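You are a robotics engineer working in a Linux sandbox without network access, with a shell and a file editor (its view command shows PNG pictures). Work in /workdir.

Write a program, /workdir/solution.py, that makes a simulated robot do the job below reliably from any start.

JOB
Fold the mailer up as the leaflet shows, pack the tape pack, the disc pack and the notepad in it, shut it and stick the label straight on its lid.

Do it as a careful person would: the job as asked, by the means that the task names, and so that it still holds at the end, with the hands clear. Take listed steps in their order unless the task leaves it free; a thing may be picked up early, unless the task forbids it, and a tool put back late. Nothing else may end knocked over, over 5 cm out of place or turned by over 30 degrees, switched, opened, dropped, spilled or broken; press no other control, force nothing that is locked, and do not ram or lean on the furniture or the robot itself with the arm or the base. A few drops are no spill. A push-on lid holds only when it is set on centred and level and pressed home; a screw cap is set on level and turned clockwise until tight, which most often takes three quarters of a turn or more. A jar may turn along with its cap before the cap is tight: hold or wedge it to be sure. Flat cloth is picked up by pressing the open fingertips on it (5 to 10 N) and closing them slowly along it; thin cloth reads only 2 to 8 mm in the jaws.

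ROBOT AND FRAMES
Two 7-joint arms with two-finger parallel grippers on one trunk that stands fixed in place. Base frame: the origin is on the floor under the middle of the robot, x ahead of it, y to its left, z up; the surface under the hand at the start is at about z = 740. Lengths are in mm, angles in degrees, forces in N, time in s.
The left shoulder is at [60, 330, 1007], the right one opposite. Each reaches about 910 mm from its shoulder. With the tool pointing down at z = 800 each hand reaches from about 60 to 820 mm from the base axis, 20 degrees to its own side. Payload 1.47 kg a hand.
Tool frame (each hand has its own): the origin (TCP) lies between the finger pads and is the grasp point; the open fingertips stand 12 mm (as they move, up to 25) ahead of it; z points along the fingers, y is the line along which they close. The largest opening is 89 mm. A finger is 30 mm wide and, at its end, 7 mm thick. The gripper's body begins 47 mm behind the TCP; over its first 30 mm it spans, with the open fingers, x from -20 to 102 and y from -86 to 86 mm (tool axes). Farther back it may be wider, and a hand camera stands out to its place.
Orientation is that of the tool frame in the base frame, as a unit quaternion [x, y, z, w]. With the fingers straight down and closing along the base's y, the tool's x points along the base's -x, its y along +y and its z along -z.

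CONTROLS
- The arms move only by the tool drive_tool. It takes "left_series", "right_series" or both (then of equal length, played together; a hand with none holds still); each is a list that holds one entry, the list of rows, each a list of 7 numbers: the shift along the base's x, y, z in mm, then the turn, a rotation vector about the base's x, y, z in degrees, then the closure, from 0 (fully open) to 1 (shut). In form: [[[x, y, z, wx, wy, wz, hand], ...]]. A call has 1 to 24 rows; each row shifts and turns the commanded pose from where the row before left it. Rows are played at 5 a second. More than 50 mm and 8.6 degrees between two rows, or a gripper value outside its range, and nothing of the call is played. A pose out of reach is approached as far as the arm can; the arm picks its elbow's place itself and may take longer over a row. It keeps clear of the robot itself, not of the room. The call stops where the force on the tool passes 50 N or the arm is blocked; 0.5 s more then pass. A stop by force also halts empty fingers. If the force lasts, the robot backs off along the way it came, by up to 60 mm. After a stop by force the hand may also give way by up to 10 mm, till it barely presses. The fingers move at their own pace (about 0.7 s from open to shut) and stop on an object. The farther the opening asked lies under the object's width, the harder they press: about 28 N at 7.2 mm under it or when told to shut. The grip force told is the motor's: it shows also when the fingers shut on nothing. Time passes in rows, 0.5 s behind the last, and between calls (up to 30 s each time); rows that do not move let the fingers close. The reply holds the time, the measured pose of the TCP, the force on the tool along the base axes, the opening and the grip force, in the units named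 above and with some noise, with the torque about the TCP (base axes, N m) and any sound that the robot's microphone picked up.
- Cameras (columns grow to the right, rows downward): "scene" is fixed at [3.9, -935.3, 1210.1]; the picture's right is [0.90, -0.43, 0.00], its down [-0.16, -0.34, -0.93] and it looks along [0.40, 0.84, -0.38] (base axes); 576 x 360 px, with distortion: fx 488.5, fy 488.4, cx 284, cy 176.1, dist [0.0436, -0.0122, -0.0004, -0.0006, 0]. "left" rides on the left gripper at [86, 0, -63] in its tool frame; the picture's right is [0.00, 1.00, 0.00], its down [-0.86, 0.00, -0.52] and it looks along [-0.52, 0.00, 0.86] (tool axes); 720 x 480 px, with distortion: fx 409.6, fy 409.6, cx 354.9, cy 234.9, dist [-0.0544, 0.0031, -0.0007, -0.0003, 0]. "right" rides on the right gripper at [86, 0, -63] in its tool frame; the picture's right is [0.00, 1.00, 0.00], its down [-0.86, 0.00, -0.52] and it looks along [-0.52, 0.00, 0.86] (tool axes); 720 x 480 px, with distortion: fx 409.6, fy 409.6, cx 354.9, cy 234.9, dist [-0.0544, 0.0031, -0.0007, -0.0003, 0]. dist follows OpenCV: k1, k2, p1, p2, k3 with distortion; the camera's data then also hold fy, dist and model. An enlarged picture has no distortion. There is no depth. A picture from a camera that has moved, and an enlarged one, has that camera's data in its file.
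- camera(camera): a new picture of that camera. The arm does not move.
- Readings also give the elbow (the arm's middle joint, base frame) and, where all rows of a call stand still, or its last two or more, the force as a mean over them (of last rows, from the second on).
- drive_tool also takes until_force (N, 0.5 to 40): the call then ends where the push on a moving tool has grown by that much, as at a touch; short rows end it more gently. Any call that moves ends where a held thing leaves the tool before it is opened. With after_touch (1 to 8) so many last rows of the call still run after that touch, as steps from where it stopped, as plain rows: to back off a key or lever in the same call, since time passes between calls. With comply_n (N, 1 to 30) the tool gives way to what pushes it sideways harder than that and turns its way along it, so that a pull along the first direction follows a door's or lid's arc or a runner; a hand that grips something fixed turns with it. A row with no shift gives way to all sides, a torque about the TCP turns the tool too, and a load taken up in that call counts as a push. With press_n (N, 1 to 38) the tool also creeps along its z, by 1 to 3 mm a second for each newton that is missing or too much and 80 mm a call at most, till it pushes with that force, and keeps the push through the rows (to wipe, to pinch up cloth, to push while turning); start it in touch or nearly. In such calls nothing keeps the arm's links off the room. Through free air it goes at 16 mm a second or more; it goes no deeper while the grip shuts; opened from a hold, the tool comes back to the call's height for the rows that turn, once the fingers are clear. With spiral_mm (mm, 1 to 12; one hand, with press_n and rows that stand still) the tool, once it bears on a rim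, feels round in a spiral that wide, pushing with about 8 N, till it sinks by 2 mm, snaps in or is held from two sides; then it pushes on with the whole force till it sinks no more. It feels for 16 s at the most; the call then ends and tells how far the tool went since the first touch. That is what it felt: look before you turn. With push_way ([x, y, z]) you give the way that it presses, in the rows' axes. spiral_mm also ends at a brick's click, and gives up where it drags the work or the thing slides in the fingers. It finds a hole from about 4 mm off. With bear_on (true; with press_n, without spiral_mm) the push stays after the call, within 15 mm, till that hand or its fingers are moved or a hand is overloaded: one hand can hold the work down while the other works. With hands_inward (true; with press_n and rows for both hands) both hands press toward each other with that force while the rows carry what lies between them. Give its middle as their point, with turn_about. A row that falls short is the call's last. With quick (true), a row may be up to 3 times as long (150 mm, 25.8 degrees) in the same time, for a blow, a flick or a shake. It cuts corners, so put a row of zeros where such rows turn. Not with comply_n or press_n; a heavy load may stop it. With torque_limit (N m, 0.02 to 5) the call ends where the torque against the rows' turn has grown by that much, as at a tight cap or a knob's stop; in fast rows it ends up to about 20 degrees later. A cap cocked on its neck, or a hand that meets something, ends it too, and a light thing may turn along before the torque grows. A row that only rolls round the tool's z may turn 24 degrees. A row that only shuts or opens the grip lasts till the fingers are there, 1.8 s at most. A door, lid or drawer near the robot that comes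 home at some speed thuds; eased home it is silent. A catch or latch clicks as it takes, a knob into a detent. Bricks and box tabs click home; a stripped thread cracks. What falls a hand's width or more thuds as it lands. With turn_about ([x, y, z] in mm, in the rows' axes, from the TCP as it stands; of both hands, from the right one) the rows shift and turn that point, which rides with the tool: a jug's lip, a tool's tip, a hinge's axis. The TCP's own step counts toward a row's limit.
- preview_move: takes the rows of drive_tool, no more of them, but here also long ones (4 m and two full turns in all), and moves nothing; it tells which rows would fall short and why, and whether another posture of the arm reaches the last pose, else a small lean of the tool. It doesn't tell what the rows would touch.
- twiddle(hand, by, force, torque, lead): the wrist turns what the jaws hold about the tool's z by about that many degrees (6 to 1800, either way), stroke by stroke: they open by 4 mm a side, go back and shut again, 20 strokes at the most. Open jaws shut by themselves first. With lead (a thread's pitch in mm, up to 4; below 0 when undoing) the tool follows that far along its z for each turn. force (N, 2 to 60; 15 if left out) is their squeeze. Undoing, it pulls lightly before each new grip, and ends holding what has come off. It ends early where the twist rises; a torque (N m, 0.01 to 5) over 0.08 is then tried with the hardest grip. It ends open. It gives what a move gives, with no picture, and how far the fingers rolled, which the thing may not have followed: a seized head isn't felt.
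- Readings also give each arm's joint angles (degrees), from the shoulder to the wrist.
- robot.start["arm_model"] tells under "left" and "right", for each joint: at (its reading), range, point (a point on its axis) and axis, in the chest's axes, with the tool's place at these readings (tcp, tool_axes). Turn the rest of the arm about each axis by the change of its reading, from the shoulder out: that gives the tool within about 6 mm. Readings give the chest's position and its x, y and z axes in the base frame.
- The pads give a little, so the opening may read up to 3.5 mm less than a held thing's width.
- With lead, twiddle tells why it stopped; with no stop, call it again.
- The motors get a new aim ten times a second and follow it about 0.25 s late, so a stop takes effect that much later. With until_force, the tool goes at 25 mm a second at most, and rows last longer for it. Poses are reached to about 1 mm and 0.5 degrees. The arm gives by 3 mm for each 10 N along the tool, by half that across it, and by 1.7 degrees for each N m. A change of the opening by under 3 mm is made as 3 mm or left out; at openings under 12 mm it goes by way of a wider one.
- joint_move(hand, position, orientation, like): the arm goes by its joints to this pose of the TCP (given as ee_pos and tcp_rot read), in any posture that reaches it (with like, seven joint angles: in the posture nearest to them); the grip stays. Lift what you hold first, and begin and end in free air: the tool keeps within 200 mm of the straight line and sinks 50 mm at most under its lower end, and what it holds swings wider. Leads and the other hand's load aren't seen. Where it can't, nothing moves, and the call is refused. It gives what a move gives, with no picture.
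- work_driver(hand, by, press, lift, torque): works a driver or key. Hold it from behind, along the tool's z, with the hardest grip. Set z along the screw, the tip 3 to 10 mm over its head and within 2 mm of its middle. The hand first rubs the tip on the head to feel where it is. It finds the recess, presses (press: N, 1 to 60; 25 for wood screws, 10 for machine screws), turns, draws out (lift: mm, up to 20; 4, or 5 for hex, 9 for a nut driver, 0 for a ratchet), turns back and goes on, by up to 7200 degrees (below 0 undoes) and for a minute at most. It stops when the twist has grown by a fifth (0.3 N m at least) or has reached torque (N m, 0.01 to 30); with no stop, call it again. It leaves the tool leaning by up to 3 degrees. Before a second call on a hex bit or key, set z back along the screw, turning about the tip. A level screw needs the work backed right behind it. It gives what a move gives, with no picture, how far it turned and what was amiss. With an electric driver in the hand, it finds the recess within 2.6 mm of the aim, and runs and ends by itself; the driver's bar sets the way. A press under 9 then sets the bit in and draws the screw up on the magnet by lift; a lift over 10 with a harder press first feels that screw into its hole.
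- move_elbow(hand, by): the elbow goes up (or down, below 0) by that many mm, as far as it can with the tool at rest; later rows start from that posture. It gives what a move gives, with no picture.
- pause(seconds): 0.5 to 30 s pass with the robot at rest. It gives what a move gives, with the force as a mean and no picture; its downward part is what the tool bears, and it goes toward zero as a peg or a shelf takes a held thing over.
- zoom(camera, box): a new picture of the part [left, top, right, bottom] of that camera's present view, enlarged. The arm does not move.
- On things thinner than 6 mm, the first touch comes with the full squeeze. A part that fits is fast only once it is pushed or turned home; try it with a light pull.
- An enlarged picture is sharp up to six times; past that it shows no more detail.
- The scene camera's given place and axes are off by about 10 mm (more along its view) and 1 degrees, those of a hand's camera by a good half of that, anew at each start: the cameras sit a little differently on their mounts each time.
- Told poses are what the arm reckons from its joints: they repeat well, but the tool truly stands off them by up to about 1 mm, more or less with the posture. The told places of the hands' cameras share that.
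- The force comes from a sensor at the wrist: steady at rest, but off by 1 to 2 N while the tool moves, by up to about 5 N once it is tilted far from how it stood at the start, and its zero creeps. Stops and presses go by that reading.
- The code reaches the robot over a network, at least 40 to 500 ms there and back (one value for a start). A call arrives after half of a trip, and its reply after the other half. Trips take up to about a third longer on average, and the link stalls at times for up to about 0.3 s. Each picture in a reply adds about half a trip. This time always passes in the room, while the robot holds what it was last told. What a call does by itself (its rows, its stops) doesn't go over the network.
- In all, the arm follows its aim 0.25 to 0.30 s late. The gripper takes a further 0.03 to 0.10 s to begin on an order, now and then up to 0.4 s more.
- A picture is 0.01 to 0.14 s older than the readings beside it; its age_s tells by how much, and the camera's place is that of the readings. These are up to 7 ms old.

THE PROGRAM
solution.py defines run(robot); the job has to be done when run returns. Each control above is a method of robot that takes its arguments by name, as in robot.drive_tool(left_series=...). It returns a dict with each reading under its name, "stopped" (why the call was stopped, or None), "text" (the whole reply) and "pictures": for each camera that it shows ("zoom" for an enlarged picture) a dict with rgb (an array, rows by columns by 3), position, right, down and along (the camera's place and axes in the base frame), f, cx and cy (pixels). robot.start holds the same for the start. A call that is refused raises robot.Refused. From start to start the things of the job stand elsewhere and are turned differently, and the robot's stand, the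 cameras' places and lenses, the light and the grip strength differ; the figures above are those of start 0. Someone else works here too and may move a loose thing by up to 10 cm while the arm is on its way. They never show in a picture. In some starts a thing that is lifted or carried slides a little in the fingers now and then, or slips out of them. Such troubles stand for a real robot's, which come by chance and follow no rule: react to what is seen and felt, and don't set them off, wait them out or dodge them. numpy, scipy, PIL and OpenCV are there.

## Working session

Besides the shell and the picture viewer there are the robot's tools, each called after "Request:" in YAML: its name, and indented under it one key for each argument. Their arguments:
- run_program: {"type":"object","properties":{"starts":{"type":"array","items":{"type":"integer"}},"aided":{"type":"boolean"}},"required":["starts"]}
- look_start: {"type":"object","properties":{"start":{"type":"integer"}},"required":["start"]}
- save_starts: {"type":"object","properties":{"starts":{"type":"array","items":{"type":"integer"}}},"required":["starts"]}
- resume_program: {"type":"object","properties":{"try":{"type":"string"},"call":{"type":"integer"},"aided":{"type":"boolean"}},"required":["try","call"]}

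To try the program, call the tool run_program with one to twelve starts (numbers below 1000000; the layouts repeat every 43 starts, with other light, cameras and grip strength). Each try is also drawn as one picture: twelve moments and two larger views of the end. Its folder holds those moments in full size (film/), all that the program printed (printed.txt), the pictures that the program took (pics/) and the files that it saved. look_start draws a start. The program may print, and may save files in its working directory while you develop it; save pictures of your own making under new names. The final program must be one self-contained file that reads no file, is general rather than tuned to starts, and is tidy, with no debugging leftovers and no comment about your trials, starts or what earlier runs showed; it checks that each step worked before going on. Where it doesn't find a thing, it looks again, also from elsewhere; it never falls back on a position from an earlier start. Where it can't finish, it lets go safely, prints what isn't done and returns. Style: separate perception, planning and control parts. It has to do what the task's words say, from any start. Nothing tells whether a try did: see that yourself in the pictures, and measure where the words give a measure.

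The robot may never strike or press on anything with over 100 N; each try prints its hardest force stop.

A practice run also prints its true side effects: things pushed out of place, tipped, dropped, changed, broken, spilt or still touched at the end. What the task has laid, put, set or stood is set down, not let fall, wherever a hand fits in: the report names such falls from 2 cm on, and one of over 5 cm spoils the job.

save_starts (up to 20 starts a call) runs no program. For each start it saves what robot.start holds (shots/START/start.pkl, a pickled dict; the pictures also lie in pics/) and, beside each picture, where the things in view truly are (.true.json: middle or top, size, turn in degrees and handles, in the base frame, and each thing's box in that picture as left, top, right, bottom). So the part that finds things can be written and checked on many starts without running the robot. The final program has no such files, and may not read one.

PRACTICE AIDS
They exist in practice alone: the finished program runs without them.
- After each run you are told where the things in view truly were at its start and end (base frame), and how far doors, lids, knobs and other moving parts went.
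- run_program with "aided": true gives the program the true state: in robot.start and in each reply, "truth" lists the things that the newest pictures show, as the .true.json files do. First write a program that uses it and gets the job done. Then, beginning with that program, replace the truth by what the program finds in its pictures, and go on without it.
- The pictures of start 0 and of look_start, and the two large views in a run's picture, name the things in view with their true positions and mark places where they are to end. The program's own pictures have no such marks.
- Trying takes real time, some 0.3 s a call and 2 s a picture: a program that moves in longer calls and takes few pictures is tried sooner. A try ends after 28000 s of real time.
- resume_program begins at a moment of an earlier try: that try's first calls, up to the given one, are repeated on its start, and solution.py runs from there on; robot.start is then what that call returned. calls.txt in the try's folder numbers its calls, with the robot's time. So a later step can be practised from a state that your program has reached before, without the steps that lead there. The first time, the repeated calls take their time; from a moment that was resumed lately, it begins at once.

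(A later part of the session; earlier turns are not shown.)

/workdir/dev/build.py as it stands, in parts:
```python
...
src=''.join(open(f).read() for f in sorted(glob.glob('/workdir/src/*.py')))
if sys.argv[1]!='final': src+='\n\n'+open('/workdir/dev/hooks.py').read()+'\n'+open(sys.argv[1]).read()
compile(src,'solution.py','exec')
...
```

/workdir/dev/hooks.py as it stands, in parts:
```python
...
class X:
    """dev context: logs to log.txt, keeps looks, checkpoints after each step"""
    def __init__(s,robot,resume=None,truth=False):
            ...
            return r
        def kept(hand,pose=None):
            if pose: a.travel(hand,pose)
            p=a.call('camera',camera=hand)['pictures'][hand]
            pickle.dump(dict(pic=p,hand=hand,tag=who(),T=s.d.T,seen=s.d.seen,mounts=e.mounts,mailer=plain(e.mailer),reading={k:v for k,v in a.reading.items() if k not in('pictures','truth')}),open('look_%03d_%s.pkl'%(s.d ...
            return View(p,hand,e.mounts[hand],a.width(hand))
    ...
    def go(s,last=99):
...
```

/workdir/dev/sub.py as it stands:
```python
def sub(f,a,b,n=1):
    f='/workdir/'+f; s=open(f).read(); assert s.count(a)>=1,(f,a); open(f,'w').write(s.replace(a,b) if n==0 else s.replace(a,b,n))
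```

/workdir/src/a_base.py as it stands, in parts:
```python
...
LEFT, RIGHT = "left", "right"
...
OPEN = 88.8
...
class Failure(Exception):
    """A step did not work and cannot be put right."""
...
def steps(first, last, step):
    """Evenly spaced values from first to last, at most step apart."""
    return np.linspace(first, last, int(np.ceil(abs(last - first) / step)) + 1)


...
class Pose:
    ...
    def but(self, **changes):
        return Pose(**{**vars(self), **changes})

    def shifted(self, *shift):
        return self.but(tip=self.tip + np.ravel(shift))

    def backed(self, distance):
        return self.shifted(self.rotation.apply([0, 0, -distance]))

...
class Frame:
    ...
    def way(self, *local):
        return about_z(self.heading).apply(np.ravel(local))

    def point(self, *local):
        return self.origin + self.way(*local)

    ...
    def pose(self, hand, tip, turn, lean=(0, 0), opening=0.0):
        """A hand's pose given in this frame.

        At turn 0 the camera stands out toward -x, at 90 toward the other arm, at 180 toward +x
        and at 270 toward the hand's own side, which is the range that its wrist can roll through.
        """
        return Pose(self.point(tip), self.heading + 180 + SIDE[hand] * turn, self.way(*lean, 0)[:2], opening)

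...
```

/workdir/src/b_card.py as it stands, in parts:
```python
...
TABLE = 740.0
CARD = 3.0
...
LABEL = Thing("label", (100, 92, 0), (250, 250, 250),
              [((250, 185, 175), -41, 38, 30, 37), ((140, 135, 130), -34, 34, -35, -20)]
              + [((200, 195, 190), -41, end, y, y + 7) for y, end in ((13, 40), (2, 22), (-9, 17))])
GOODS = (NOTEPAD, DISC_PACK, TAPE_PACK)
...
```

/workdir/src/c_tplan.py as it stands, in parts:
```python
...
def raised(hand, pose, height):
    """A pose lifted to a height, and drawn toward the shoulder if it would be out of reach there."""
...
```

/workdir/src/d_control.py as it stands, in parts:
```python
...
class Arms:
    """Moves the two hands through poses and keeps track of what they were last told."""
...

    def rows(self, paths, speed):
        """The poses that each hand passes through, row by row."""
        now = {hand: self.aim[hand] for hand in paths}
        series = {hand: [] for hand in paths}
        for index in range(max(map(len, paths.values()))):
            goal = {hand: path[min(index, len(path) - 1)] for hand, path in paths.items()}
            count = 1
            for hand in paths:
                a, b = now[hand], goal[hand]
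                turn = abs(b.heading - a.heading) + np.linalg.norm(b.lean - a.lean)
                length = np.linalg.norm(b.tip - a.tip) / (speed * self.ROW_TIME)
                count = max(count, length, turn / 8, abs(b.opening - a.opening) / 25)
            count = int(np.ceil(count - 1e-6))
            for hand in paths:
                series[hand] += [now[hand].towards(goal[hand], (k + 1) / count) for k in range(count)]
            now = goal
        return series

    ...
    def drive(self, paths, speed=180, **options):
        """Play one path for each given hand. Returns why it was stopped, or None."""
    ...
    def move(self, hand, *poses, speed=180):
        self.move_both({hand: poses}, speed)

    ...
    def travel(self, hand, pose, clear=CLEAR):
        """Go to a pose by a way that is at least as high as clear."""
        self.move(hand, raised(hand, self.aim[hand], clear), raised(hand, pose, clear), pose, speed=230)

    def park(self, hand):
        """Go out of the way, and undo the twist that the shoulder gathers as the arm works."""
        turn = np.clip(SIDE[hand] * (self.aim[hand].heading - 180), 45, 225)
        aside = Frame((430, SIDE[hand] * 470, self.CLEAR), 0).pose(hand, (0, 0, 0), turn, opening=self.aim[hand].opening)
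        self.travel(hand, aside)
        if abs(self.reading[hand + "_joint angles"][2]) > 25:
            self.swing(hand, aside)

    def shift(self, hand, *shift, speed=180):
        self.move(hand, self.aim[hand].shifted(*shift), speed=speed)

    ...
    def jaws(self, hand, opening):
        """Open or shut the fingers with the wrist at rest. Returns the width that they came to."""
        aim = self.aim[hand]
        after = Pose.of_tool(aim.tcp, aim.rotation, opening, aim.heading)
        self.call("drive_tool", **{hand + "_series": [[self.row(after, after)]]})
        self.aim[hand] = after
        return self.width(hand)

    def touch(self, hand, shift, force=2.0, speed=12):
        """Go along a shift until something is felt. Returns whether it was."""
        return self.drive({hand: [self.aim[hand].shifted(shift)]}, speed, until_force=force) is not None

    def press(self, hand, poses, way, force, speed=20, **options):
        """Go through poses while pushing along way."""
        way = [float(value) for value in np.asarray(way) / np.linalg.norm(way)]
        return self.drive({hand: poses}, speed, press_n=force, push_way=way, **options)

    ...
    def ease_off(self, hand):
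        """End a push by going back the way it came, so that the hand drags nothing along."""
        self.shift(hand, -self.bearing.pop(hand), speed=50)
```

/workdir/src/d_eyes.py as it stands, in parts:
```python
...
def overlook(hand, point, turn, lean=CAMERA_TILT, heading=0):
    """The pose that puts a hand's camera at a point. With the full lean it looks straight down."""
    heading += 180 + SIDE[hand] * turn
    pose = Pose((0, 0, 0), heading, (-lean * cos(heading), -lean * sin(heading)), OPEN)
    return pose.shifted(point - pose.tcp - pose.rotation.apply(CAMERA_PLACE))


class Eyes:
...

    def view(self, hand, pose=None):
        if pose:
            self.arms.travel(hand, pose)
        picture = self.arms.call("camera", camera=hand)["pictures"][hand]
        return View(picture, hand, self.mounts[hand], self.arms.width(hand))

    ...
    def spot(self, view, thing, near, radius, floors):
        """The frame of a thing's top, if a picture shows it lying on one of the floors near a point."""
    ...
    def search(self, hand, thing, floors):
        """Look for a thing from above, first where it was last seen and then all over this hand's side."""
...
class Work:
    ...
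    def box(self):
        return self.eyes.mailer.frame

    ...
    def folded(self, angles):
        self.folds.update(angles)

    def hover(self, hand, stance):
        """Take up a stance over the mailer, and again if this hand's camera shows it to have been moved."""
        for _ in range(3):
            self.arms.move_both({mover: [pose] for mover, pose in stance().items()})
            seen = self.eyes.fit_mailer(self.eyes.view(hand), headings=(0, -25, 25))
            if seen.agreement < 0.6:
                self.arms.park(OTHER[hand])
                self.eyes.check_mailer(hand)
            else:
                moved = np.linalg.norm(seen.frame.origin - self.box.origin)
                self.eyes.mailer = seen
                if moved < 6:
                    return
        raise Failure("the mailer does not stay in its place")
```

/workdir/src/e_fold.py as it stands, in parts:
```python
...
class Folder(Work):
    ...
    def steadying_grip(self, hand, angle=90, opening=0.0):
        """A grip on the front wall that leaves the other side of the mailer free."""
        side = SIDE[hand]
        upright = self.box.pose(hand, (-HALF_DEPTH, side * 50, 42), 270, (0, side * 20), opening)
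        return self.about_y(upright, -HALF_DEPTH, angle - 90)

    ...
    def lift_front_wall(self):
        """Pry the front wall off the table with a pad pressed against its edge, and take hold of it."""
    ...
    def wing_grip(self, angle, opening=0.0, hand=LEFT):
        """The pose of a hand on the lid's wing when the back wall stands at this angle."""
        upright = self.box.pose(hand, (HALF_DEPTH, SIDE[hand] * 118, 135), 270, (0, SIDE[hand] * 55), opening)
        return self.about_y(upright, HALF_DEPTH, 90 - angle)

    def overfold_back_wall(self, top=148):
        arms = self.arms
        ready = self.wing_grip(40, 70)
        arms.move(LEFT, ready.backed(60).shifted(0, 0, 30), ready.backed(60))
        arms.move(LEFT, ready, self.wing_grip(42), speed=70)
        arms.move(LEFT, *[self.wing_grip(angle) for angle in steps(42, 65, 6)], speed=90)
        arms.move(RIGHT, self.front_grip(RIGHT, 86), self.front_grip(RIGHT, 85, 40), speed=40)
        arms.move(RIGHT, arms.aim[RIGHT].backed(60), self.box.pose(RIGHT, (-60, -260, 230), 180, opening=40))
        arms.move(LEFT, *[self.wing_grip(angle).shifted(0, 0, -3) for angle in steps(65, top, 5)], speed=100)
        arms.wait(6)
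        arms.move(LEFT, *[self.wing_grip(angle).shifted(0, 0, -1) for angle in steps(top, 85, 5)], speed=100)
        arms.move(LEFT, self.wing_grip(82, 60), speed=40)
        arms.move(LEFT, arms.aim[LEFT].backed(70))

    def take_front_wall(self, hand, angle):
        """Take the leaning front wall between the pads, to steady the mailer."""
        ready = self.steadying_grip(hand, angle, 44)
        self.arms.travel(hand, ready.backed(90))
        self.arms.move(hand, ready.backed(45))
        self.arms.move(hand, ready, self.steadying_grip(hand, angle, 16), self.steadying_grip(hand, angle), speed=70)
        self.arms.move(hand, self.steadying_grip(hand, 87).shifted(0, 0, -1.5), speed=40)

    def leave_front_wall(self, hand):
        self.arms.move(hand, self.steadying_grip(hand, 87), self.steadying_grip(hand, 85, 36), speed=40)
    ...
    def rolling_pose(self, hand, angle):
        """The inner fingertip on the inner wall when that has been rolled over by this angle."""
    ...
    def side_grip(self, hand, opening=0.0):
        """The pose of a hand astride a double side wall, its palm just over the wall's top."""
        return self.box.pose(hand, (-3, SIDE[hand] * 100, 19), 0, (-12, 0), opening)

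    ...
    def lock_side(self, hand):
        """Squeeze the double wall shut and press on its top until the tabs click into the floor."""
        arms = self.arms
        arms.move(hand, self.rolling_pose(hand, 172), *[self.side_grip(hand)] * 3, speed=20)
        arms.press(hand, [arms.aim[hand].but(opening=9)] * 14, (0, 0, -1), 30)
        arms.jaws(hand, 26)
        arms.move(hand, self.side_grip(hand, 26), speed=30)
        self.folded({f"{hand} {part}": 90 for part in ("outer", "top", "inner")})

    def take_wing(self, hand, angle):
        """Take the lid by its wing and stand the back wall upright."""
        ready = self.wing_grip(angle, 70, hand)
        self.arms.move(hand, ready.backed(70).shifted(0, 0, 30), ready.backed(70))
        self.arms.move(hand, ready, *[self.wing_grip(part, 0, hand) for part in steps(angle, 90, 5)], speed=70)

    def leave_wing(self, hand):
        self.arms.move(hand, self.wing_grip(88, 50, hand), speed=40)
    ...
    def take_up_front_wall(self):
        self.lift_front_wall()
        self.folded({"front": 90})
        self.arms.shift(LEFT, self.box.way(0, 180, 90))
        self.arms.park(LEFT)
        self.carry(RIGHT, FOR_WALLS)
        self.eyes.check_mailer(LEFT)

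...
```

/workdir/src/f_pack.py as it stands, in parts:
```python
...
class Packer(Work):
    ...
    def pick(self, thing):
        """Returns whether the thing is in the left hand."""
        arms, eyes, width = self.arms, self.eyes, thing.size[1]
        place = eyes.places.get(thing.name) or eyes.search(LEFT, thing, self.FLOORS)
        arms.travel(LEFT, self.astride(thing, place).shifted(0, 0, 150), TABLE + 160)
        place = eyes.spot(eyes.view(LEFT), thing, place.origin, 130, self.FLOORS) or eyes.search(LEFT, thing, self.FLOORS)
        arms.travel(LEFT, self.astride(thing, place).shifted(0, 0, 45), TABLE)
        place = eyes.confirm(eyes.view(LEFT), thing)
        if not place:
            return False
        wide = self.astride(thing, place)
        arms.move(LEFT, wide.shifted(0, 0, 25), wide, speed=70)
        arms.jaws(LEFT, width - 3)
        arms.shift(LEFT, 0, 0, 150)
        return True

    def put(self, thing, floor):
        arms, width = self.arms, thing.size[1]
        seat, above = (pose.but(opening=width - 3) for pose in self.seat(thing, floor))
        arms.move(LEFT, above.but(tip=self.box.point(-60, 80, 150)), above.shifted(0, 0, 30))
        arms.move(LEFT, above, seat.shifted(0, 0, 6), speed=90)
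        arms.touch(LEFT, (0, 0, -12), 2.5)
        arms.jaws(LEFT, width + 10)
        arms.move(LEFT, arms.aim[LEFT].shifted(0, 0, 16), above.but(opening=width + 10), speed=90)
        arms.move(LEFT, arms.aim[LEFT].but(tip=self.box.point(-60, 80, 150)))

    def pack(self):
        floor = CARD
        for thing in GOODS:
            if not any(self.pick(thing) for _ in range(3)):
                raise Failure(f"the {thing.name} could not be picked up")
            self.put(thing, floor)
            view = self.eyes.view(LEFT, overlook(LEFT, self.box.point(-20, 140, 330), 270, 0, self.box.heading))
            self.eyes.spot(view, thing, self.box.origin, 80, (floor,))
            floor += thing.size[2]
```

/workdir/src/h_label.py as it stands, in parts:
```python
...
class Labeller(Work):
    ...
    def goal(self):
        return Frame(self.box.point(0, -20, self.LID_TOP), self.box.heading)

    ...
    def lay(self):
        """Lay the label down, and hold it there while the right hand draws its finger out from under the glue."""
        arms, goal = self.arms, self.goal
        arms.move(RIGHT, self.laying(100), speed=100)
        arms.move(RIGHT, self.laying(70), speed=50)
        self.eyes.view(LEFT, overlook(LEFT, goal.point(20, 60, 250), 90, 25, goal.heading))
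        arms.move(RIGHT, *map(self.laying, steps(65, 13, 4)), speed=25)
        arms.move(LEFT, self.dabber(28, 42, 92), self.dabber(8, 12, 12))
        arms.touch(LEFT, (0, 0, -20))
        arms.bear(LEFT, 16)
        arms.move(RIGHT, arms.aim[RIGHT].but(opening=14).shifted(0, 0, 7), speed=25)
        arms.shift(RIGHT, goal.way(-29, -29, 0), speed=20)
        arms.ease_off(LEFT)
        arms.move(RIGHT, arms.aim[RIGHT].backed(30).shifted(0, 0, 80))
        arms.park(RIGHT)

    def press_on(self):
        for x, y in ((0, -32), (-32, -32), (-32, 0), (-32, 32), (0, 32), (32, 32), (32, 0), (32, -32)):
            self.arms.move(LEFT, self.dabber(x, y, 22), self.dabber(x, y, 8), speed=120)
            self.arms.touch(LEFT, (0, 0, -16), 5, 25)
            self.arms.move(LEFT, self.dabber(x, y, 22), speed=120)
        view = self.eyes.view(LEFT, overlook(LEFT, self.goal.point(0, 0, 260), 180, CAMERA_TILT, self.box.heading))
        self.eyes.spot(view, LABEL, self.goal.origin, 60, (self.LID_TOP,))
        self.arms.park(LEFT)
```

View /workdir/v/m.png

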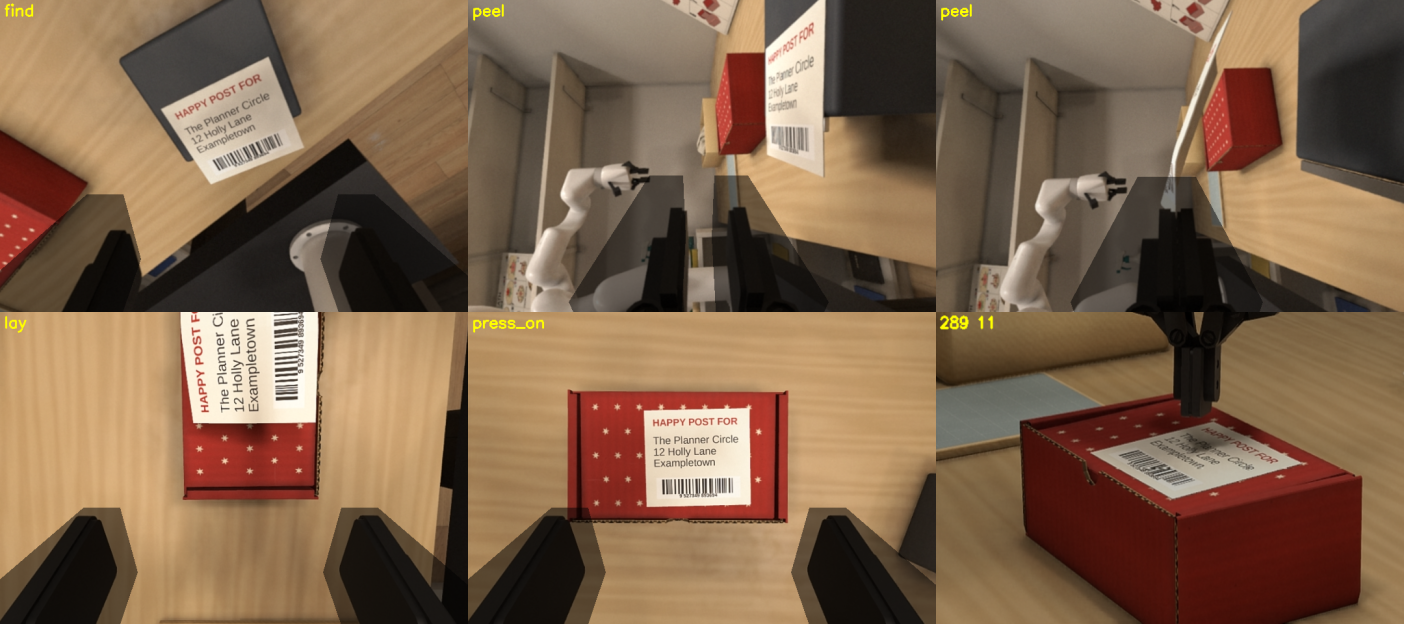

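```bash
cd /workdir; python3 - <<'E'
exec(open('dev/sub.py').read())
# ---- arms
sub('src/d_control.py','''    def rows(self, paths, speed):''','''    def holds(self, hand):
        """Whether the fingers press on something other than each other."""
        return self.reading[hand + "_grasp_force"] > 5 and self.width(hand) > 1.2

    def rows(self, paths, speed):''')
s=open('src/d_control.py').read()
s=s.rstrip('\n')+'''

    def let_go(self, hand):
        """Set down what the hand carries, open it and take it clear of the table."""
        if hand in self.bearing:
            self.ease_off(hand)
        if self.holds(hand):
            self.touch(hand, (0, 0, TABLE - self.aim[hand].tip[2]), 3, 25)
        self.jaws(hand, min(self.width(hand) + 20, OPEN))
        self.move(hand, self.aim[hand].backed(80), speed=60)
        self.park(hand)
'''
open('src/d_control.py','w').write(s)
# ---- folding
sub('src/e_fold.py','''        arms.move(hand, self.rolling_pose(hand, 172), *[self.side_grip(hand)] * 3, speed=20)
        arms.press(hand, [arms.aim[hand].but(opening=9)] * 14, (0, 0, -1), 30)
        arms.jaws(hand, 26)
        arms.move(hand, self.side_grip(hand, 26), speed=30)
''','''        tabs = 4 if hand == RIGHT else 2
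        arms.move(hand, self.rolling_pose(hand, 172), speed=20)
        for force in (30, 34, 38):
            arms.move(hand, *[self.side_grip(hand)] * 3, speed=20)
            arms.press(hand, [arms.aim[hand].but(opening=9)] * 14, (0, 0, -1), force)
            arms.jaws(hand, 26)
            arms.move(hand, self.side_grip(hand, 26), speed=30)
            if arms.clicks >= tabs:
                break
        else:
            raise Failure(f"the {hand} side wall's tabs did not click home")
''')
sub('src/e_fold.py','''        self.lift_front_wall()
        self.folded({"front": 90})
        self.arms.shift(LEFT, self.box.way(0, 180, 90))
        self.arms.park(LEFT)
''','''        self.lift_front_wall()
        self.folded({"front": 90})
        self.arms.shift(LEFT, self.box.way(0, 180, 90))
        self.arms.park(LEFT)
        self.must_hold(RIGHT, "front wall")
''')
sub('src/e_fold.py','''        arms.move(LEFT, *[self.wing_grip(angle) for angle in steps(42, 65, 6)], speed=90)
''','''        arms.move(LEFT, *[self.wing_grip(angle) for angle in steps(42, 65, 6)], speed=90)
        self.must_hold(LEFT, "lid")
''')
sub('src/e_fold.py','''        self.arms.move(hand, self.steadying_grip(hand, 87).shifted(0, 0, -1.5), speed=40)
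''','''        self.arms.move(hand, self.steadying_grip(hand, 87).shifted(0, 0, -1.5), speed=40)
        self.must_hold(hand, "front wall")
''')
sub('src/e_fold.py','''for part in steps(angle, 90, 5)], speed=70)
''','''for part in steps(angle, 90, 5)], speed=70)
        self.must_hold(hand, "lid")
''')
sub('src/d_eyes.py','''    def hover(self''','''    def must_hold(self, hand, part):
        if not self.arms.holds(hand):
            raise Failure(f"the {hand} hand has no hold of the {part}")

    def hover(self''')
# ---- packing
s=open('src/f_pack.py').read()
a=s.index('        arms.jaws(LEFT, width - 3)')
s=s[:a]+'''        arms.jaws(LEFT, width - 3)
        arms.shift(LEFT, 0, 0, 30, speed=70)
        return arms.holds(LEFT)

    def put(self, thing, floor):
        """Returns whether the thing was still in the hand when it was set down."""
        arms, width = self.arms, thing.size[1]
        seat, above = (pose.but(opening=width - 3) for pose in self.seat(thing, floor))
        beside = above.but(tip=self.box.point(-60, 80, 130))
        for leg, speed in (([raised(LEFT, arms.aim[LEFT], beside.tip[2]), beside, above.shifted(0, 0, 20)], 150),
                           ([above, seat.shifted(0, 0, 8)], 80)):
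            if arms.drive({LEFT: leg}, speed) or not arms.holds(LEFT):
                return False
        arms.touch(LEFT, (0, 0, -14), 2.5)
        arms.jaws(LEFT, width + 10)
        arms.move(LEFT, arms.aim[LEFT].shifted(0, 0, 16), above.but(opening=width + 10), speed=90)
        arms.move(LEFT, beside.but(opening=width + 10))
        return True

    def lies_inside(self, thing, floor):
        view = self.eyes.view(LEFT, overlook(LEFT, self.box.point(-20, 140, 330), 270, 0, self.box.heading), TABLE + 200)
        return self.eyes.spot(view, thing, self.box.origin, 70, (floor,))

    def pack_thing(self, thing, floor):
        for _ in range(4):
            if self.pick(thing) and self.put(thing, floor) and self.lies_inside(thing, floor):
                return
            self.arms.jaws(LEFT, thing.size[1] + 12)
            self.arms.shift(LEFT, 0, 0, 90)
            if self.lies_inside(thing, floor):
                return
        raise Failure(f"the {thing.name} could not be packed")

    def pack(self):
        floor = CARD
        for thing in GOODS:
            self.pack_thing(thing, floor)
            floor += thing.size[2]
'''
open('src/f_pack.py','w').write(s)
sub('src/d_eyes.py','''    def view(self, hand, pose=None):
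        if pose:
            self.arms.travel(hand, pose)''','''    def view(self, hand, pose=None, clear=Arms.CLEAR):
        if pose:
            self.arms.travel(hand, pose, clear)''')
sub('dev/hooks.py','''        def kept(hand,pose=None):
            if pose: a.travel(hand,pose)''','''        def kept(hand,pose=None,clear=Arms.CLEAR):
            if pose: a.travel(hand,pose,clear)''')
# ---- label
sub('src/h_label.py','''        self.eyes.spot(view, LABEL, self.goal.origin, 60, (self.LID_TOP,))
        self.arms.park(LEFT)''','''        self.arms.park(LEFT)
        if not self.eyes.spot(view, LABEL, self.goal.origin, 60, (self.LID_TOP,)):
            raise Failure("the label is not to be seen on the lid")''')
sub('src/h_label.py','overlook(LEFT, goal.point(20, 60, 250), 90, 25, goal.heading)','overlook(LEFT, goal.point(10, 30, 290), 90, 25, goal.heading)')
E
cat > dev/exp.py <<'E'
def run(robot): X(robot).go()
E
cat > dev/rep.py <<'E'
import sys,glob,re,numpy as np
# summary of runs: rep.py 057
for d in sorted(glob.glob(f'/workdir/runs/{sys.argv[1]}_*')):
    L=open(d+'/log.txt').read().split('\n'); ag=[];err=[];fr=[];out=[]
    for l in L:
        if ' SEE ' in l:
            ag.append(float(re.search(r'ag (\S+)',l)[1])); m=re.search(r'err \[(.*?)\] (\S+)',l)
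            if m: err.append(np.hypot(*map(float,m[1].split())))
            mv=re.search(r'moved (\S+),(\S+)',l)
            if ag[-1]<.62 or (m and err[-1]>3.5) or np.hypot(float(mv[1]),float(mv[2]))>8: out.append(l)
            fr+=re.findall(r'(?:front|back|wing|lid) (\d\d+(?:/\d+)?)',l)
        elif '>>' in l and 'click' not in l and 'until' not in l and 'touch' not in l or 'FAIL' in l or 'None' in l and 'take_stock' not in l: out.append(l)
        elif 'CONF' in l and float(re.search(r' (-?\d\.\d\d) ',l)[1])<.55: out.append(l)
    print(d[-12:].split('_')[-1],'ag>=%.2f err<=%.1f'%(min(ag,default=0),max(err,default=0)),' '.join(fr),'|',[l for l in L if 'SPOT press_on' in l][-1:] and [l for l in L if 'SPOT press_on' in l][-1][-32:],'|',[l for l in L if l.startswith('CK')][-1:])
    for l in out[:12]: print('    ',l.strip()[:170])
E
python3 dev/build.py dev/exp.py
```

```text
(no output)
```

Request:
run_program:
  starts: [44,65,58,45,59,79]
  aided: true

```text
start 44: the program ran to its end; ended at 186 s after 69 calls; force stops 0; side effects: parcel left dust is still touched; picture: runs/057_start44/film.png
truly, at the start (base frame, mm): mailer middle [487.0, -132.0, 741.0], turned -102.0 degrees; tape pack middle [653.0, 237.0, 756.0], turned 95.0 degrees; mailer inside top [491.0, -133.0, 743.0], turned -102.0 degrees; disc pack middle [554.0, 234.0, 756.0], turned 88.0 degrees; notepad middle [454.0, 231.0, 756.0], turned 97.0 degrees; label middle [397.0, -486.0, 815.0], turned -72.0 degrees; goods board middle [554.0, 234.0, 744.0], turned 92.0 degrees; mailer front wall middle [392.0, -111.0, 741.0], turned to 0.0 degrees (shut 90.0, open 0.0); mailer left inner wall middle [534.0, 82.0, 741.0], turned to 0.0 degrees (shut 90.0, open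 0.0); mailer right front ear middle [366.0, -236.0, 741.0], turned to -0.0 degrees (shut 90.0, open 0.0); mailer right outer wall middle [457.0, -269.0, 741.0], turned to 0.0 degrees (shut 90.0, open 0.0); mailer right wall top middle [449.0, -308.0, 741.0], turned to 0.0 degrees (shut 90.0, open 0.0); mailer left wall top middle [526.0, 43.0, 741.0], turned to 0.0 degrees (shut 90.0, open 0.0); mailer back wall middle [583.0, -153.0, 741.0], turned to -0.0 degrees (shut 90.0, open 0.0); mailer right back ear middle [554.0, -278.0, 741.0], turned to 0.0 degrees (shut 90.0, open 0.0); mailer right inner wall middle [440.0, -346.0, 741.0], turned to 0.0 degrees (shut 90.0, open 0.0)
truly, at the end (base frame, mm): mailer middle [424.0, -122.0, 742.0], turned -93.0 degrees; tape pack middle [653.0, 237.0, 756.0], turned 95.0 degrees; mailer inside top [428.0, -122.0, 744.0], turned -93.0 degrees; disc pack middle [554.0, 234.0, 756.0], turned 88.0 degrees; notepad middle [454.0, 231.0, 756.0], turned 97.0 degrees; label middle [397.0, -486.0, 815.0], turned -72.0 degrees; mailer left lid wing middle [393.0, -1.0, 832.0], turned to 1.2 degrees (shut 90.0, open 0.0); mailer left front ear middle [360.0, 8.0, 776.0], turned to -15.1 degrees (shut 90.0, open 0.0); mailer left outer wall middle [431.0, 18.0, 742.0], turned to 0.0 degrees (shut 90.0, open 0.0); mailer left back ear middle [467.0, 4.0, 769.0], turned to -1.0 degrees (shut 90.0, open 0.0); mailer left wall top middle [433.0, 58.0, 742.0], turned to 0.0 degrees (shut 90.0, open 0.0); mailer left inner wall middle [435.0, 97.0, 743.0], turned to 0.0 degrees (shut 90.0, open 0.0); mailer lid middle [388.0, -120.0, 833.0], turned to 5.4 degrees (shut 90.0, open 0.0); mailer front wall middle [361.0, -119.0, 778.0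], turned to 87.3 degrees (shut 90.0, open 0.0); mailer tuck flap middle [316.0, -117.0, 891.0], turned to 0.0 degrees (shut 90.0, open 0.0); mailer back wall middle [460.0, -124.0, 769.0], turned to 134.4 degrees (shut 90.0, open 0.0)
truly, parts that move: mailer front wall turns from 90 (shut) to 0 (open) degrees: 0 at the start, 0 to 149.2 on the way, 87.3 at the end; mailer left inner wall turns from 90 (shut) to 0 (open) degrees: 0 at the start, 0 to 0 on the way, 0 at the end; mailer right front ear turns from 90 (shut) to 0 (open) degrees: -0 at the start, -31.5 to -0 on the way, -15.2 at the end; mailer right outer wall turns from 90 (shut) to 0 (open) degrees: 0 at the start, 0 to 0.2 on the way, 0.2 at the end; mailer right wall top turns from 90 (shut) to 0 (open) degrees: 0 at the start, 0 to 0 on the way, -0 at the end; mailer left wall top turns from 90 (shut) to 0 (open) degrees: 0 at the start, 0 to 0 on the way, 0 at the end; mailer back wall turns from 90 (shut) to 0 (open) degrees: -0 at the start, -0 to 134.8 on the way, 134.4 at the end; mailer right back ear turns from 90 (shut) to 0 (open) degrees: 0 at the start, 0 to 0 on the way, 0 at the end
FAILED 68 Failure a move was stopped in row 18 (left hand): the arm was blocked (forearm on something outside); the commanded pose is now the measured one ['stand_up_walls', 'overfold_back_wall', 'move', 'move_both']

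start 65: the program ran to its end; ended at 99 s after 45 calls; force stops 0; side effects: parcel front is still touched; picture: runs/057_start65/film.png
truly, at the start (base frame, mm): mailer middle [567.0, -62.0, 741.0], turned -122.0 degrees; tape pack middle [683.0, 342.0, 756.0], turned 96.0 degrees; mailer inside top [571.0, -64.0, 743.0], turned -122.0 degrees; disc pack middle [583.0, 337.0, 756.0], turned 89.0 degrees; notepad middle [483.0, 331.0, 756.0], turned 98.0 degrees; label middle [479.0, -413.0, 815.0], turned -61.0 degrees; sponge middle [180.0, 688.0, 876.0]; mailer right front ear middle [418.0, -120.0, 741.0], turned to -0.0 degrees (shut 90.0, open 0.0); mailer right outer wall middle [494.0, -181.0, 741.0], turned to 0.0 degrees (shut 90.0, open 0.0); mailer right wall top middle [473.0, -215.0, 741.0], turned to 0.0 degrees (shut 90.0, open 0.0); mailer right inner wall middle [453.0, -249.0, 741.0], turned to 0.0 degrees (shut 90.0, open 0.0); mailer front wall middle [484.0, -11.0, 741.0], turned to 0.0 degrees (shut 90.0, open 0.0); mailer right back ear middle [583.0, -221.0, 741.0], turned to 0.0 degrees (shut 90.0, open 0.0); label feeder middle [511.0, -395.0, 777.0], turned -61.0 degrees; mailer back wall middle [651.0, -113.0, 741.0], turned to -0.0 degrees (shut 90.0, open 0.0); mailer right lid wing middle [671.0, -265.0, 741.0], turned to 0.0 degrees (shut 90.0, open 0.0)
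truly, at the end (base frame, mm): mailer middle [569.0, -63.0, 741.0], turned -122.0 degrees; tape pack middle [683.0, 342.0, 756.0], turned 96.0 degrees; mailer inside top [572.0, -65.0, 743.0], turned -122.0 degrees; disc pack middle [583.0, 337.0, 756.0], turned 89.0 degrees; notepad middle [483.0, 331.0, 756.0], turned 98.0 degrees; label middle [479.0, -413.0, 815.0], turned -61.0 degrees; mailer front wall middle [516.0, -30.0, 778.0], turned to 89.3 degrees (shut 90.0, open 0.0); mailer back wall middle [652.0, -114.0, 741.0], turned to -0.0 degrees (shut 90.0, open 0.0); mailer right front ear middle [449.0, -139.0, 777.0], turned to 0.0 degrees (shut 90.0, open 0.0); mailer right back ear middle [584.0, -222.0, 742.0], turned to 0.0 degrees (shut 90.0, open 0.0); mailer left back ear middle [718.0, -5.0, 742.0], turned to 0.0 degrees (shut 90.0, open 0.0); mailer right outer wall middle [495.0, -182.0, 742.0], turned to 0.0 degrees (shut 90.0, open 0.0); mailer lid middle [734.0, -165.0, 741.0], turned to 0.0 degrees (shut 90.0, open 0.0); mailer left outer wall middle [642.0, 56.0, 742.0], turned to 0.0 degrees (shut 90.0, open 0.0); mailer left front ear middle [583.0, 78.0, 777.0], turned to 0.0 degrees (shut 90.0, open 0.0); mailer right wall top middle [474.0, -216.0, 742.0], turned to -0.0 degrees (shut 90.0, open 0.0)
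truly, parts that move: mailer right front ear turns from 90 (shut) to 0 (open) degrees: -0 at the start, -0 to -0 on the way, 0 at the end; mailer right outer wall turns from 90 (shut) to 0 (open) degrees: 0 at the start, 0 to 0 on the way, 0 at the end; mailer right wall top turns from 90 (shut) to 0 (open) degrees: 0 at the start, 0 to 0 on the way, -0 at the end; mailer right inner wall turns from 90 (shut) to 0 (open) degrees: 0 at the start, 0 to 0 on the way, 0 at the end; mailer front wall turns from 90 (shut) to 0 (open) degrees: 0 at the start, 0 to 89.4 on the way, 89.3 at the end; mailer right back ear turns from 90 (shut) to 0 (open) degrees: 0 at the start, 0 to 0 on the way, 0 at the end; mailer back wall turns from 90 (shut) to 0 (open) degrees: -0 at the start, -0 to -0 on the way, -0 at the end; mailer right lid wing turns from 90 (shut) to 0 (open) degrees: 0 at the start, 0 to 0 on the way, 0 at the end
FAILED 44 Failure a move was out of reach ['take_up_front_wall', 'shift', 'move', 'move_both']

start 58: the program ran to its end; ended at 830 s after 360 calls; force stops 0; side effects: none; picture: runs/057_start58/film.png
truly, at the start (base frame, mm): mailer middle [517.0, -209.0, 741.0], turned -68.0 degrees; tape pack middle [390.0, 183.0, 756.0], turned -84.0 degrees; mailer inside top [520.0, -208.0, 743.0], turned -68.0 degrees; disc pack middle [490.0, 188.0, 756.0], turned -91.0 degrees; notepad middle [590.0, 193.0, 756.0], turned -82.0 degrees; label middle [453.0, -561.0, 815.0], turned -113.0 degrees; mailer right front ear middle [474.0, -363.0, 741.0], turned to -0.0 degrees (shut 90.0, open 0.0); mailer front wall middle [426.0, -245.0, 741.0], turned to 0.0 degrees (shut 90.0, open 0.0); mailer left inner wall middle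 [436.0, -5.0, 741.0], turned to 0.0 degrees (shut 90.0, open 0.0); mailer right outer wall middle [568.0, -339.0, 741.0], turned to 0.0 degrees (shut 90.0, open 0.0); mailer left wall top middle [451.0, -42.0, 741.0], turned to 0.0 degrees (shut 90.0, open 0.0); mailer right wall top middle [583.0, -376.0, 741.0], turned to 0.0 degrees (shut 90.0, open 0.0); goods board middle [490.0, 188.0, 744.0], turned -87.0 degrees; mailer left outer wall middle [465.0, -79.0, 741.0], turned to 0.0 degrees (shut 90.0, open 0.0); mailer left back ear middle [560.0, -55.0, 741.0], turned to 0.0 degrees (shut 90.0, open 0.0); mailer right inner wall middle [597.0, -413.0, 741.0], turned to 0.0 degrees (shut 90.0, open 0.0)
truly, at the end (base frame, mm): label middle [466.0, -155.0, 814.0], turned -88.0 degrees; label feeder middle [487.0, -575.0, 777.0], turned -113.0 degrees; mailer right wall top middle [468.0, -234.0, 814.0], turned to 91.6 degrees (shut 90.0, open 0.0); sponge middle [130.0, 538.0, 876.0]; cream t-shirt middle [656.0, 449.0, 775.0], its own corners (two of the hem, then the upper outer ends) [[624.0, 437.0, 753.0], [650.0, 431.0, 746.0], [714.0, 363.0, 746.0], [628.0, 549.0, 747.0]], the middle of its top edge [699.0, 466.0, 747.0], 21% lying open; plywood tub middle [655.0, 450.0, 780.0], turned -90.0 degrees; mailer right outer wall middle [468.0, -237.0, 778.0], turned to 89.6 degrees (shut 90.0, open 0.0); mailer right lid wing middle [470.0, -226.0, 785.0], turned to 89.2 degrees (shut 90.0, open 0.0); mailer right inner wall middle [468.0, -230.0, 778.0], turned to 87.8 degrees (shut 90.0, open 0.0); mailer lid middle [467.0, -134.0, 812.0], turned to 91.5 degrees (shut 90.0, open 0.0); goods board middle [490.0, 188.0, 744.0], turned -87.0 degrees; mailer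 front wall middle [404.0, -135.0, 778.0], turned to 89.4 degrees (shut 90.0, open 0.0); mailer tuck flap middle [407.0, -135.0, 777.0], turned to 88.1 degrees (shut 90.0, open 0.0)
truly, parts that move: mailer right front ear turns from 90 (shut) to 0 (open) degrees: -0 at the start, -33.6 to 145.6 on the way, 89.5 at the end; mailer front wall turns from 90 (shut) to 0 (open) degrees: 0 at the start, 0 to 149.7 on the way, 89.4 at the end; mailer left inner wall turns from 90 (shut) to 0 (open) degrees: 0 at the start, 0 to 109 on the way, 87 at the end; mailer right outer wall turns from 90 (shut) to 0 (open) degrees: 0 at the start, 0 to 90.3 on the way, 89.6 at the end; mailer left wall top turns from 90 (shut) to 0 (open) degrees: 0 at the start, 0 to 98.1 on the way, 92.4 at the end; mailer right wall top turns from 90 (shut) to 0 (open) degrees: 0 at the start, 0 to 97.8 on the way, 91.6 at the end; mailer left outer wall turns from 90 (shut) to 0 (open) degrees: 0 at the start, 0 to 90.3 on the way, 89.6 at the end; mailer left back ear turns from 90 (shut) to 0 (open) degrees: 0 at the start, -17.9 to 149.8 on the way, 89.6 at the end
DONE 12

start 45: the program ran to its end; ended at 795 s after 323 calls; force stops 0; side effects: none; picture: runs/057_start45/film.png
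truly, at the start (base frame, mm): mailer middle [331.0, -155.0, 741.0], turned -100.0 degrees; tape pack middle [263.0, 231.0, 756.0], turned -84.0 degrees; mailer inside top [335.0, -155.0, 743.0], turned -100.0 degrees; disc pack middle [363.0, 236.0, 756.0], turned -91.0 degrees; notepad middle [463.0, 242.0, 756.0], turned -82.0 degrees; label middle [366.0, -468.0, 815.0], turned -107.0 degrees; mailer right lid wing middle [502.0, -306.0, 741.0], turned to 0.0 degrees (shut 90.0, open 0.0); mailer tuck flap middle [614.0, -204.0, 741.0], turned to -0.0 degrees (shut 90.0, open 0.0); mailer lid middle [523.0, -188.0, 741.0], turned to -0.0 degrees (shut 90.0, open 0.0); mailer back wall middle [428.0, -172.0, 741.0], turned to -0.0 degrees (shut 90.0, open 0.0); mailer left lid wing middle [543.0, -71.0, 741.0], turned to 0.0 degrees (shut 90.0, open 0.0); label feeder middle [402.0, -479.0, 777.0], turned -107.0 degrees; mailer left inner wall middle [369.0, 61.0, 741.0], turned to 0.0 degrees (shut 90.0, open 0.0); mailer left wall top middle [362.0, 22.0, 741.0], turned to 0.0 degrees (shut 90.0, open 0.0); mailer left outer wall middle [355.0, -17.0, 741.0], turned to 0.0 degrees (shut 90.0, open 0.0); mailer right outer wall middle [307.0, -293.0, 741.0], turned to 0.0 degrees (shut 90.0, open 0.0)
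truly, at the end (base frame, mm): label middle [463.0, -96.0, 814.0], turned -88.0 degrees; label feeder middle [402.0, -479.0, 777.0], turned -107.0 degrees; cream t-shirt middle [556.0, 499.0, 775.0], its own corners (two of the hem, then the upper outer ends) [[524.0, 487.0, 753.0], [550.0, 481.0, 746.0], [614.0, 413.0, 746.0], [528.0, 599.0, 747.0]], the middle of its top edge [599.0, 516.0, 747.0], 21% lying open; plywood tub middle [555.0, 500.0, 780.0], turned -90.0 degrees; mailer right wall top middle [465.0, -177.0, 814.0], turned to 92.1 degrees (shut 90.0, open 0.0); goods board middle [363.0, 236.0, 744.0], turned -87.0 degrees; mailer right outer wall middle [465.0, -180.0, 778.0], turned to 89.6 degrees (shut 90.0, open 0.0); mailer right lid wing middle [467.0, -168.0, 785.0], turned to 90.4 degrees (shut 90.0, open 0.0); mailer right inner wall middle [465.0, -173.0, 778.0], turned to 87.3 degrees (shut 90.0, open 0.0)
truly, parts that move: mailer right lid wing turns from 90 (shut) to 0 (open) degrees: 0 at the start, -1 to 153.8 on the way, 90.4 at the end; mailer tuck flap turns from 90 (shut) to 0 (open) degrees: -0 at the start, -0 to 108.3 on the way, 88.1 at the end; mailer lid turns from 90 (shut) to 0 (open) degrees: -0 at the start, -2.1 to 91.5 on the way, 91.5 at the end; mailer back wall turns from 90 (shut) to 0 (open) degrees: -0 at the start, -0 to 143.8 on the way, 90.7 at the end; mailer left lid wing turns from 90 (shut) to 0 (open) degrees: 0 at the start, -0.3 to 156 on the way, 91.8 at the end; mailer left inner wall turns from 90 (shut) to 0 (open) degrees: 0 at the start, 0 to 108.7 on the way, 88.1 at the end; mailer left wall top turns from 90 (shut) to 0 (open) degrees: 0 at the start, 0 to 98.2 on the way, 91.3 at the end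; mailer left outer wall turns from 90 (shut) to 0 (open) degrees: 0 at the start, 0 to 90.4 on the way, 89.6 at the end
DONE 12

start 59: the program ran to its end; ended at 773 s after 336 calls; force stops 0; side effects: none; picture: runs/057_start59/film.png
truly, at the start (base frame, mm): mailer middle [349.0, -86.0, 741.0], turned -66.0 degrees; tape pack middle [282.0, 253.0, 756.0], turned -87.0 degrees; mailer inside top [352.0, -85.0, 743.0], turned -66.0 degrees; disc pack middle [382.0, 254.0, 756.0], turned -94.0 degrees; notepad middle [482.0, 255.0, 756.0], turned -85.0 degrees; label middle [263.0, -345.0, 815.0], turned -105.0 degrees; mailer right back ear middle [488.0, -165.0, 741.0], turned to 0.0 degrees (shut 90.0, open 0.0); mailer right wall top middle [421.0, -251.0, 741.0], turned to 0.0 degrees (shut 90.0, open 0.0); mailer right inner wall middle [436.0, -287.0, 741.0], turned to 0.0 degrees (shut 90.0, open 0.0); mailer right outer wall middle [405.0, -215.0, 741.0], turned to 0.0 degrees (shut 90.0, open 0.0); mailer right lid wing middle [575.0, -118.0, 741.0], turned to 0.0 degrees (shut 90.0, open 0.0); mailer back wall middle [439.0, -47.0, 741.0], turned to -0.0 degrees (shut 90.0, open 0.0); mailer lid middle [527.0, -9.0, 741.0], turned to -0.0 degrees (shut 90.0, open 0.0); label feeder middle [299.0, -354.0, 777.0], turned -105.0 degrees; goods board middle [382.0, 254.0, 744.0], turned -90.0 degrees; mailer tuck flap middle [612.0, 28.0, 741.0], turned to -0.0 degrees (shut 90.0, open 0.0)
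truly, at the end (base frame, mm): label middle [487.0, -74.0, 814.0], turned -88.0 degrees; cream t-shirt middle [556.0, 549.0, 775.0], its own corners (two of the hem, then the upper outer ends) [[524.0, 537.0, 753.0], [549.0, 531.0, 746.0], [614.0, 463.0, 746.0], [528.0, 649.0, 747.0]], the middle of its top edge [599.0, 566.0, 747.0], 21% lying open; plywood tub middle [555.0, 550.0, 780.0], turned -90.0 degrees; label feeder middle [299.0, -354.0, 777.0], turned -105.0 degrees; goods board middle [382.0, 254.0, 744.0], turned -90.0 degrees; mailer right wall top middle [487.0, -156.0, 814.0], turned to 91.9 degrees (shut 90.0, open 0.0); mailer right outer wall middle [487.0, -159.0, 778.0], turned to 89.6 degrees (shut 90.0, open 0.0); mailer right lid wing middle [489.0, -148.0, 785.0], turned to 90.3 degrees (shut 90.0, open 0.0); mailer right inner wall middle [487.0, -152.0, 778.0], turned to 87.5 degrees (shut 90.0, open 0.0)
truly, parts that move: mailer right back ear turns from 90 (shut) to 0 (open) degrees: 0 at the start, -6.9 to 152.1 on the way, 89.6 at the end; mailer right wall top turns from 90 (shut) to 0 (open) degrees: 0 at the start, 0 to 97.9 on the way, 91.9 at the end; mailer right inner wall turns from 90 (shut) to 0 (open) degrees: 0 at the start, 0 to 107.9 on the way, 87.5 at the end; mailer right outer wall turns from 90 (shut) to 0 (open) degrees: 0 at the start, 0 to 90.3 on the way, 89.6 at the end; mailer right lid wing turns from 90 (shut) to 0 (open) degrees: 0 at the start, -1.3 to 153.7 on the way, 90.3 at the end; mailer back wall turns from 90 (shut) to 0 (open) degrees: -0 at the start, -0 to 144.7 on the way, 90.7 at the end; mailer lid turns from 90 (shut) to 0 (open) degrees: -0 at the start, -2.2 to 91.5 on the way, 91.5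 at the end; mailer tuck flap turns from 90 (shut) to 0 (open) degrees: -0 at the start, -0 to 106.6 on the way, 88.1 at the end
DONE 12

start 79: the program ran to its end; ended at 379 s after 166 calls; force stops 0; side effects: parcel is still touched; parcel right front ear is still touched; parcel left side is still touched; parcel left roll is still touched; parcel left inner is still touched; parcel right back ear is still touched; picture: runs/057_start79/film.png
truly, at the start (base frame, mm): mailer middle [461.0, 3.0, 741.0], turned -97.0 degrees; tape pack middle [366.0, 363.0, 756.0], turned -84.0 degrees; mailer inside top [465.0, 3.0, 743.0], turned -97.0 degrees; disc pack middle [466.0, 368.0, 756.0], turned -91.0 degrees; notepad middle [566.0, 372.0, 756.0], turned -82.0 degrees; label middle [422.0, -345.0, 815.0], turned -123.0 degrees; goods board middle [466.0, 368.0, 744.0], turned -87.0 degrees; mailer right outer wall middle [443.0, -135.0, 741.0], turned to 0.0 degrees (shut 90.0, open 0.0); mailer left inner wall middle [489.0, 221.0, 741.0], turned to 0.0 degrees (shut 90.0, open 0.0); mailer right wall top middle [438.0, -175.0, 741.0], turned to 0.0 degrees (shut 90.0, open 0.0); mailer right back ear middle [540.0, -136.0, 741.0], turned to 0.0 degrees (shut 90.0, open 0.0); mailer left wall top middle [484.0, 182.0, 741.0], turned to 0.0 degrees (shut 90.0, open 0.0); mailer right front ear middle [349.0, -111.0, 741.0], turned to -0.0 degrees (shut 90.0, open 0.0); mailer right inner wall middle [433.0, -214.0, 741.0], turned to 0.0 degrees (shut 90.0, open 0.0); mailer back wall middle [558.0, -9.0, 741.0], turned to -0.0 degrees (shut 90.0, open 0.0); mailer front wall middle [364.0, 16.0, 741.0], turned to 0.0 degrees (shut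 90.0, open 0.0)
truly, at the end (base frame, mm): mailer middle [403.0, 124.0, 742.0], turned -99.0 degrees; tape pack middle [366.0, 363.0, 756.0], turned -84.0 degrees; mailer inside top [407.0, 124.0, 743.0], turned -99.0 degrees; disc pack middle [466.0, 368.0, 756.0], turned -91.0 degrees; notepad middle [566.0, 372.0, 756.0], turned -82.0 degrees; label middle [422.0, -345.0, 815.0], turned -123.0 degrees; mailer left inner wall middle [417.0, 220.0, 778.0], turned to 86.3 degrees (shut 90.0, open 0.0); mailer left outer wall middle [418.0, 226.0, 778.0], turned to 90.3 degrees (shut 90.0, open 0.0); mailer left front ear middle [385.0, 228.0, 776.0], turned to 89.9 degrees (shut 90.0, open 0.0); mailer right front ear middle [355.0, 28.0, 776.0], turned to 84.0 degrees (shut 90.0, open 0.0); mailer left back ear middle [452.0, 218.0, 777.0], turned to 90.0 degrees (shut 90.0, open 0.0); mailer left wall top middle [418.0, 223.0, 814.0], turned to 94.1 degrees (shut 90.0, open 0.0); mailer right back ear middle [423.0, 8.0, 777.0], turned to 63.5 degrees (shut 90.0, open 0.0); mailer right outer wall middle [382.0, -14.0, 742.0], turned to 0.0 degrees (shut 90.0, open 0.0); mailer right wall top middle [376.0, -53.0, 742.0], turned to -0.0 degrees (shut 90.0, open 0.0); mailer back wall middle [464.0, 115.0, 778.0], turned to 89.0 degrees (shut 90.0, open 0.0)
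truly, parts that move: mailer right outer wall turns from 90 (shut) to 0 (open) degrees: 0 at the start, 0 to 0.5 on the way, 0 at the end; mailer left inner wall turns from 90 (shut) to 0 (open) degrees: 0 at the start, 0 to 109.1 on the way, 86.3 at the end; mailer right wall top turns from 90 (shut) to 0 (open) degrees: 0 at the start, -0.6 to 0 on the way, -0 at the end; mailer right back ear turns from 90 (shut) to 0 (open) degrees: 0 at the start, -9.2 to 147.9 on the way, 63.5 at the end; mailer left wall top turns from 90 (shut) to 0 (open) degrees: 0 at the start, 0 to 98 on the way, 94.1 at the end; mailer right front ear turns from 90 (shut) to 0 (open) degrees: -0 at the start, -35 to 142.9 on the way, 84 at the end; mailer right inner wall turns from 90 (shut) to 0 (open) degrees: 0 at the start, -0.4 to 0 on the way, -0.2 at the end; mailer back wall turns from 90 (shut) to 0 (open) degrees: -0 at the start, -0 to 146.3 on the way, 89 at the end
FAILED 165 Failure the right side wall's tabs did not click home ['fold_right_side', 'lock_side']
```

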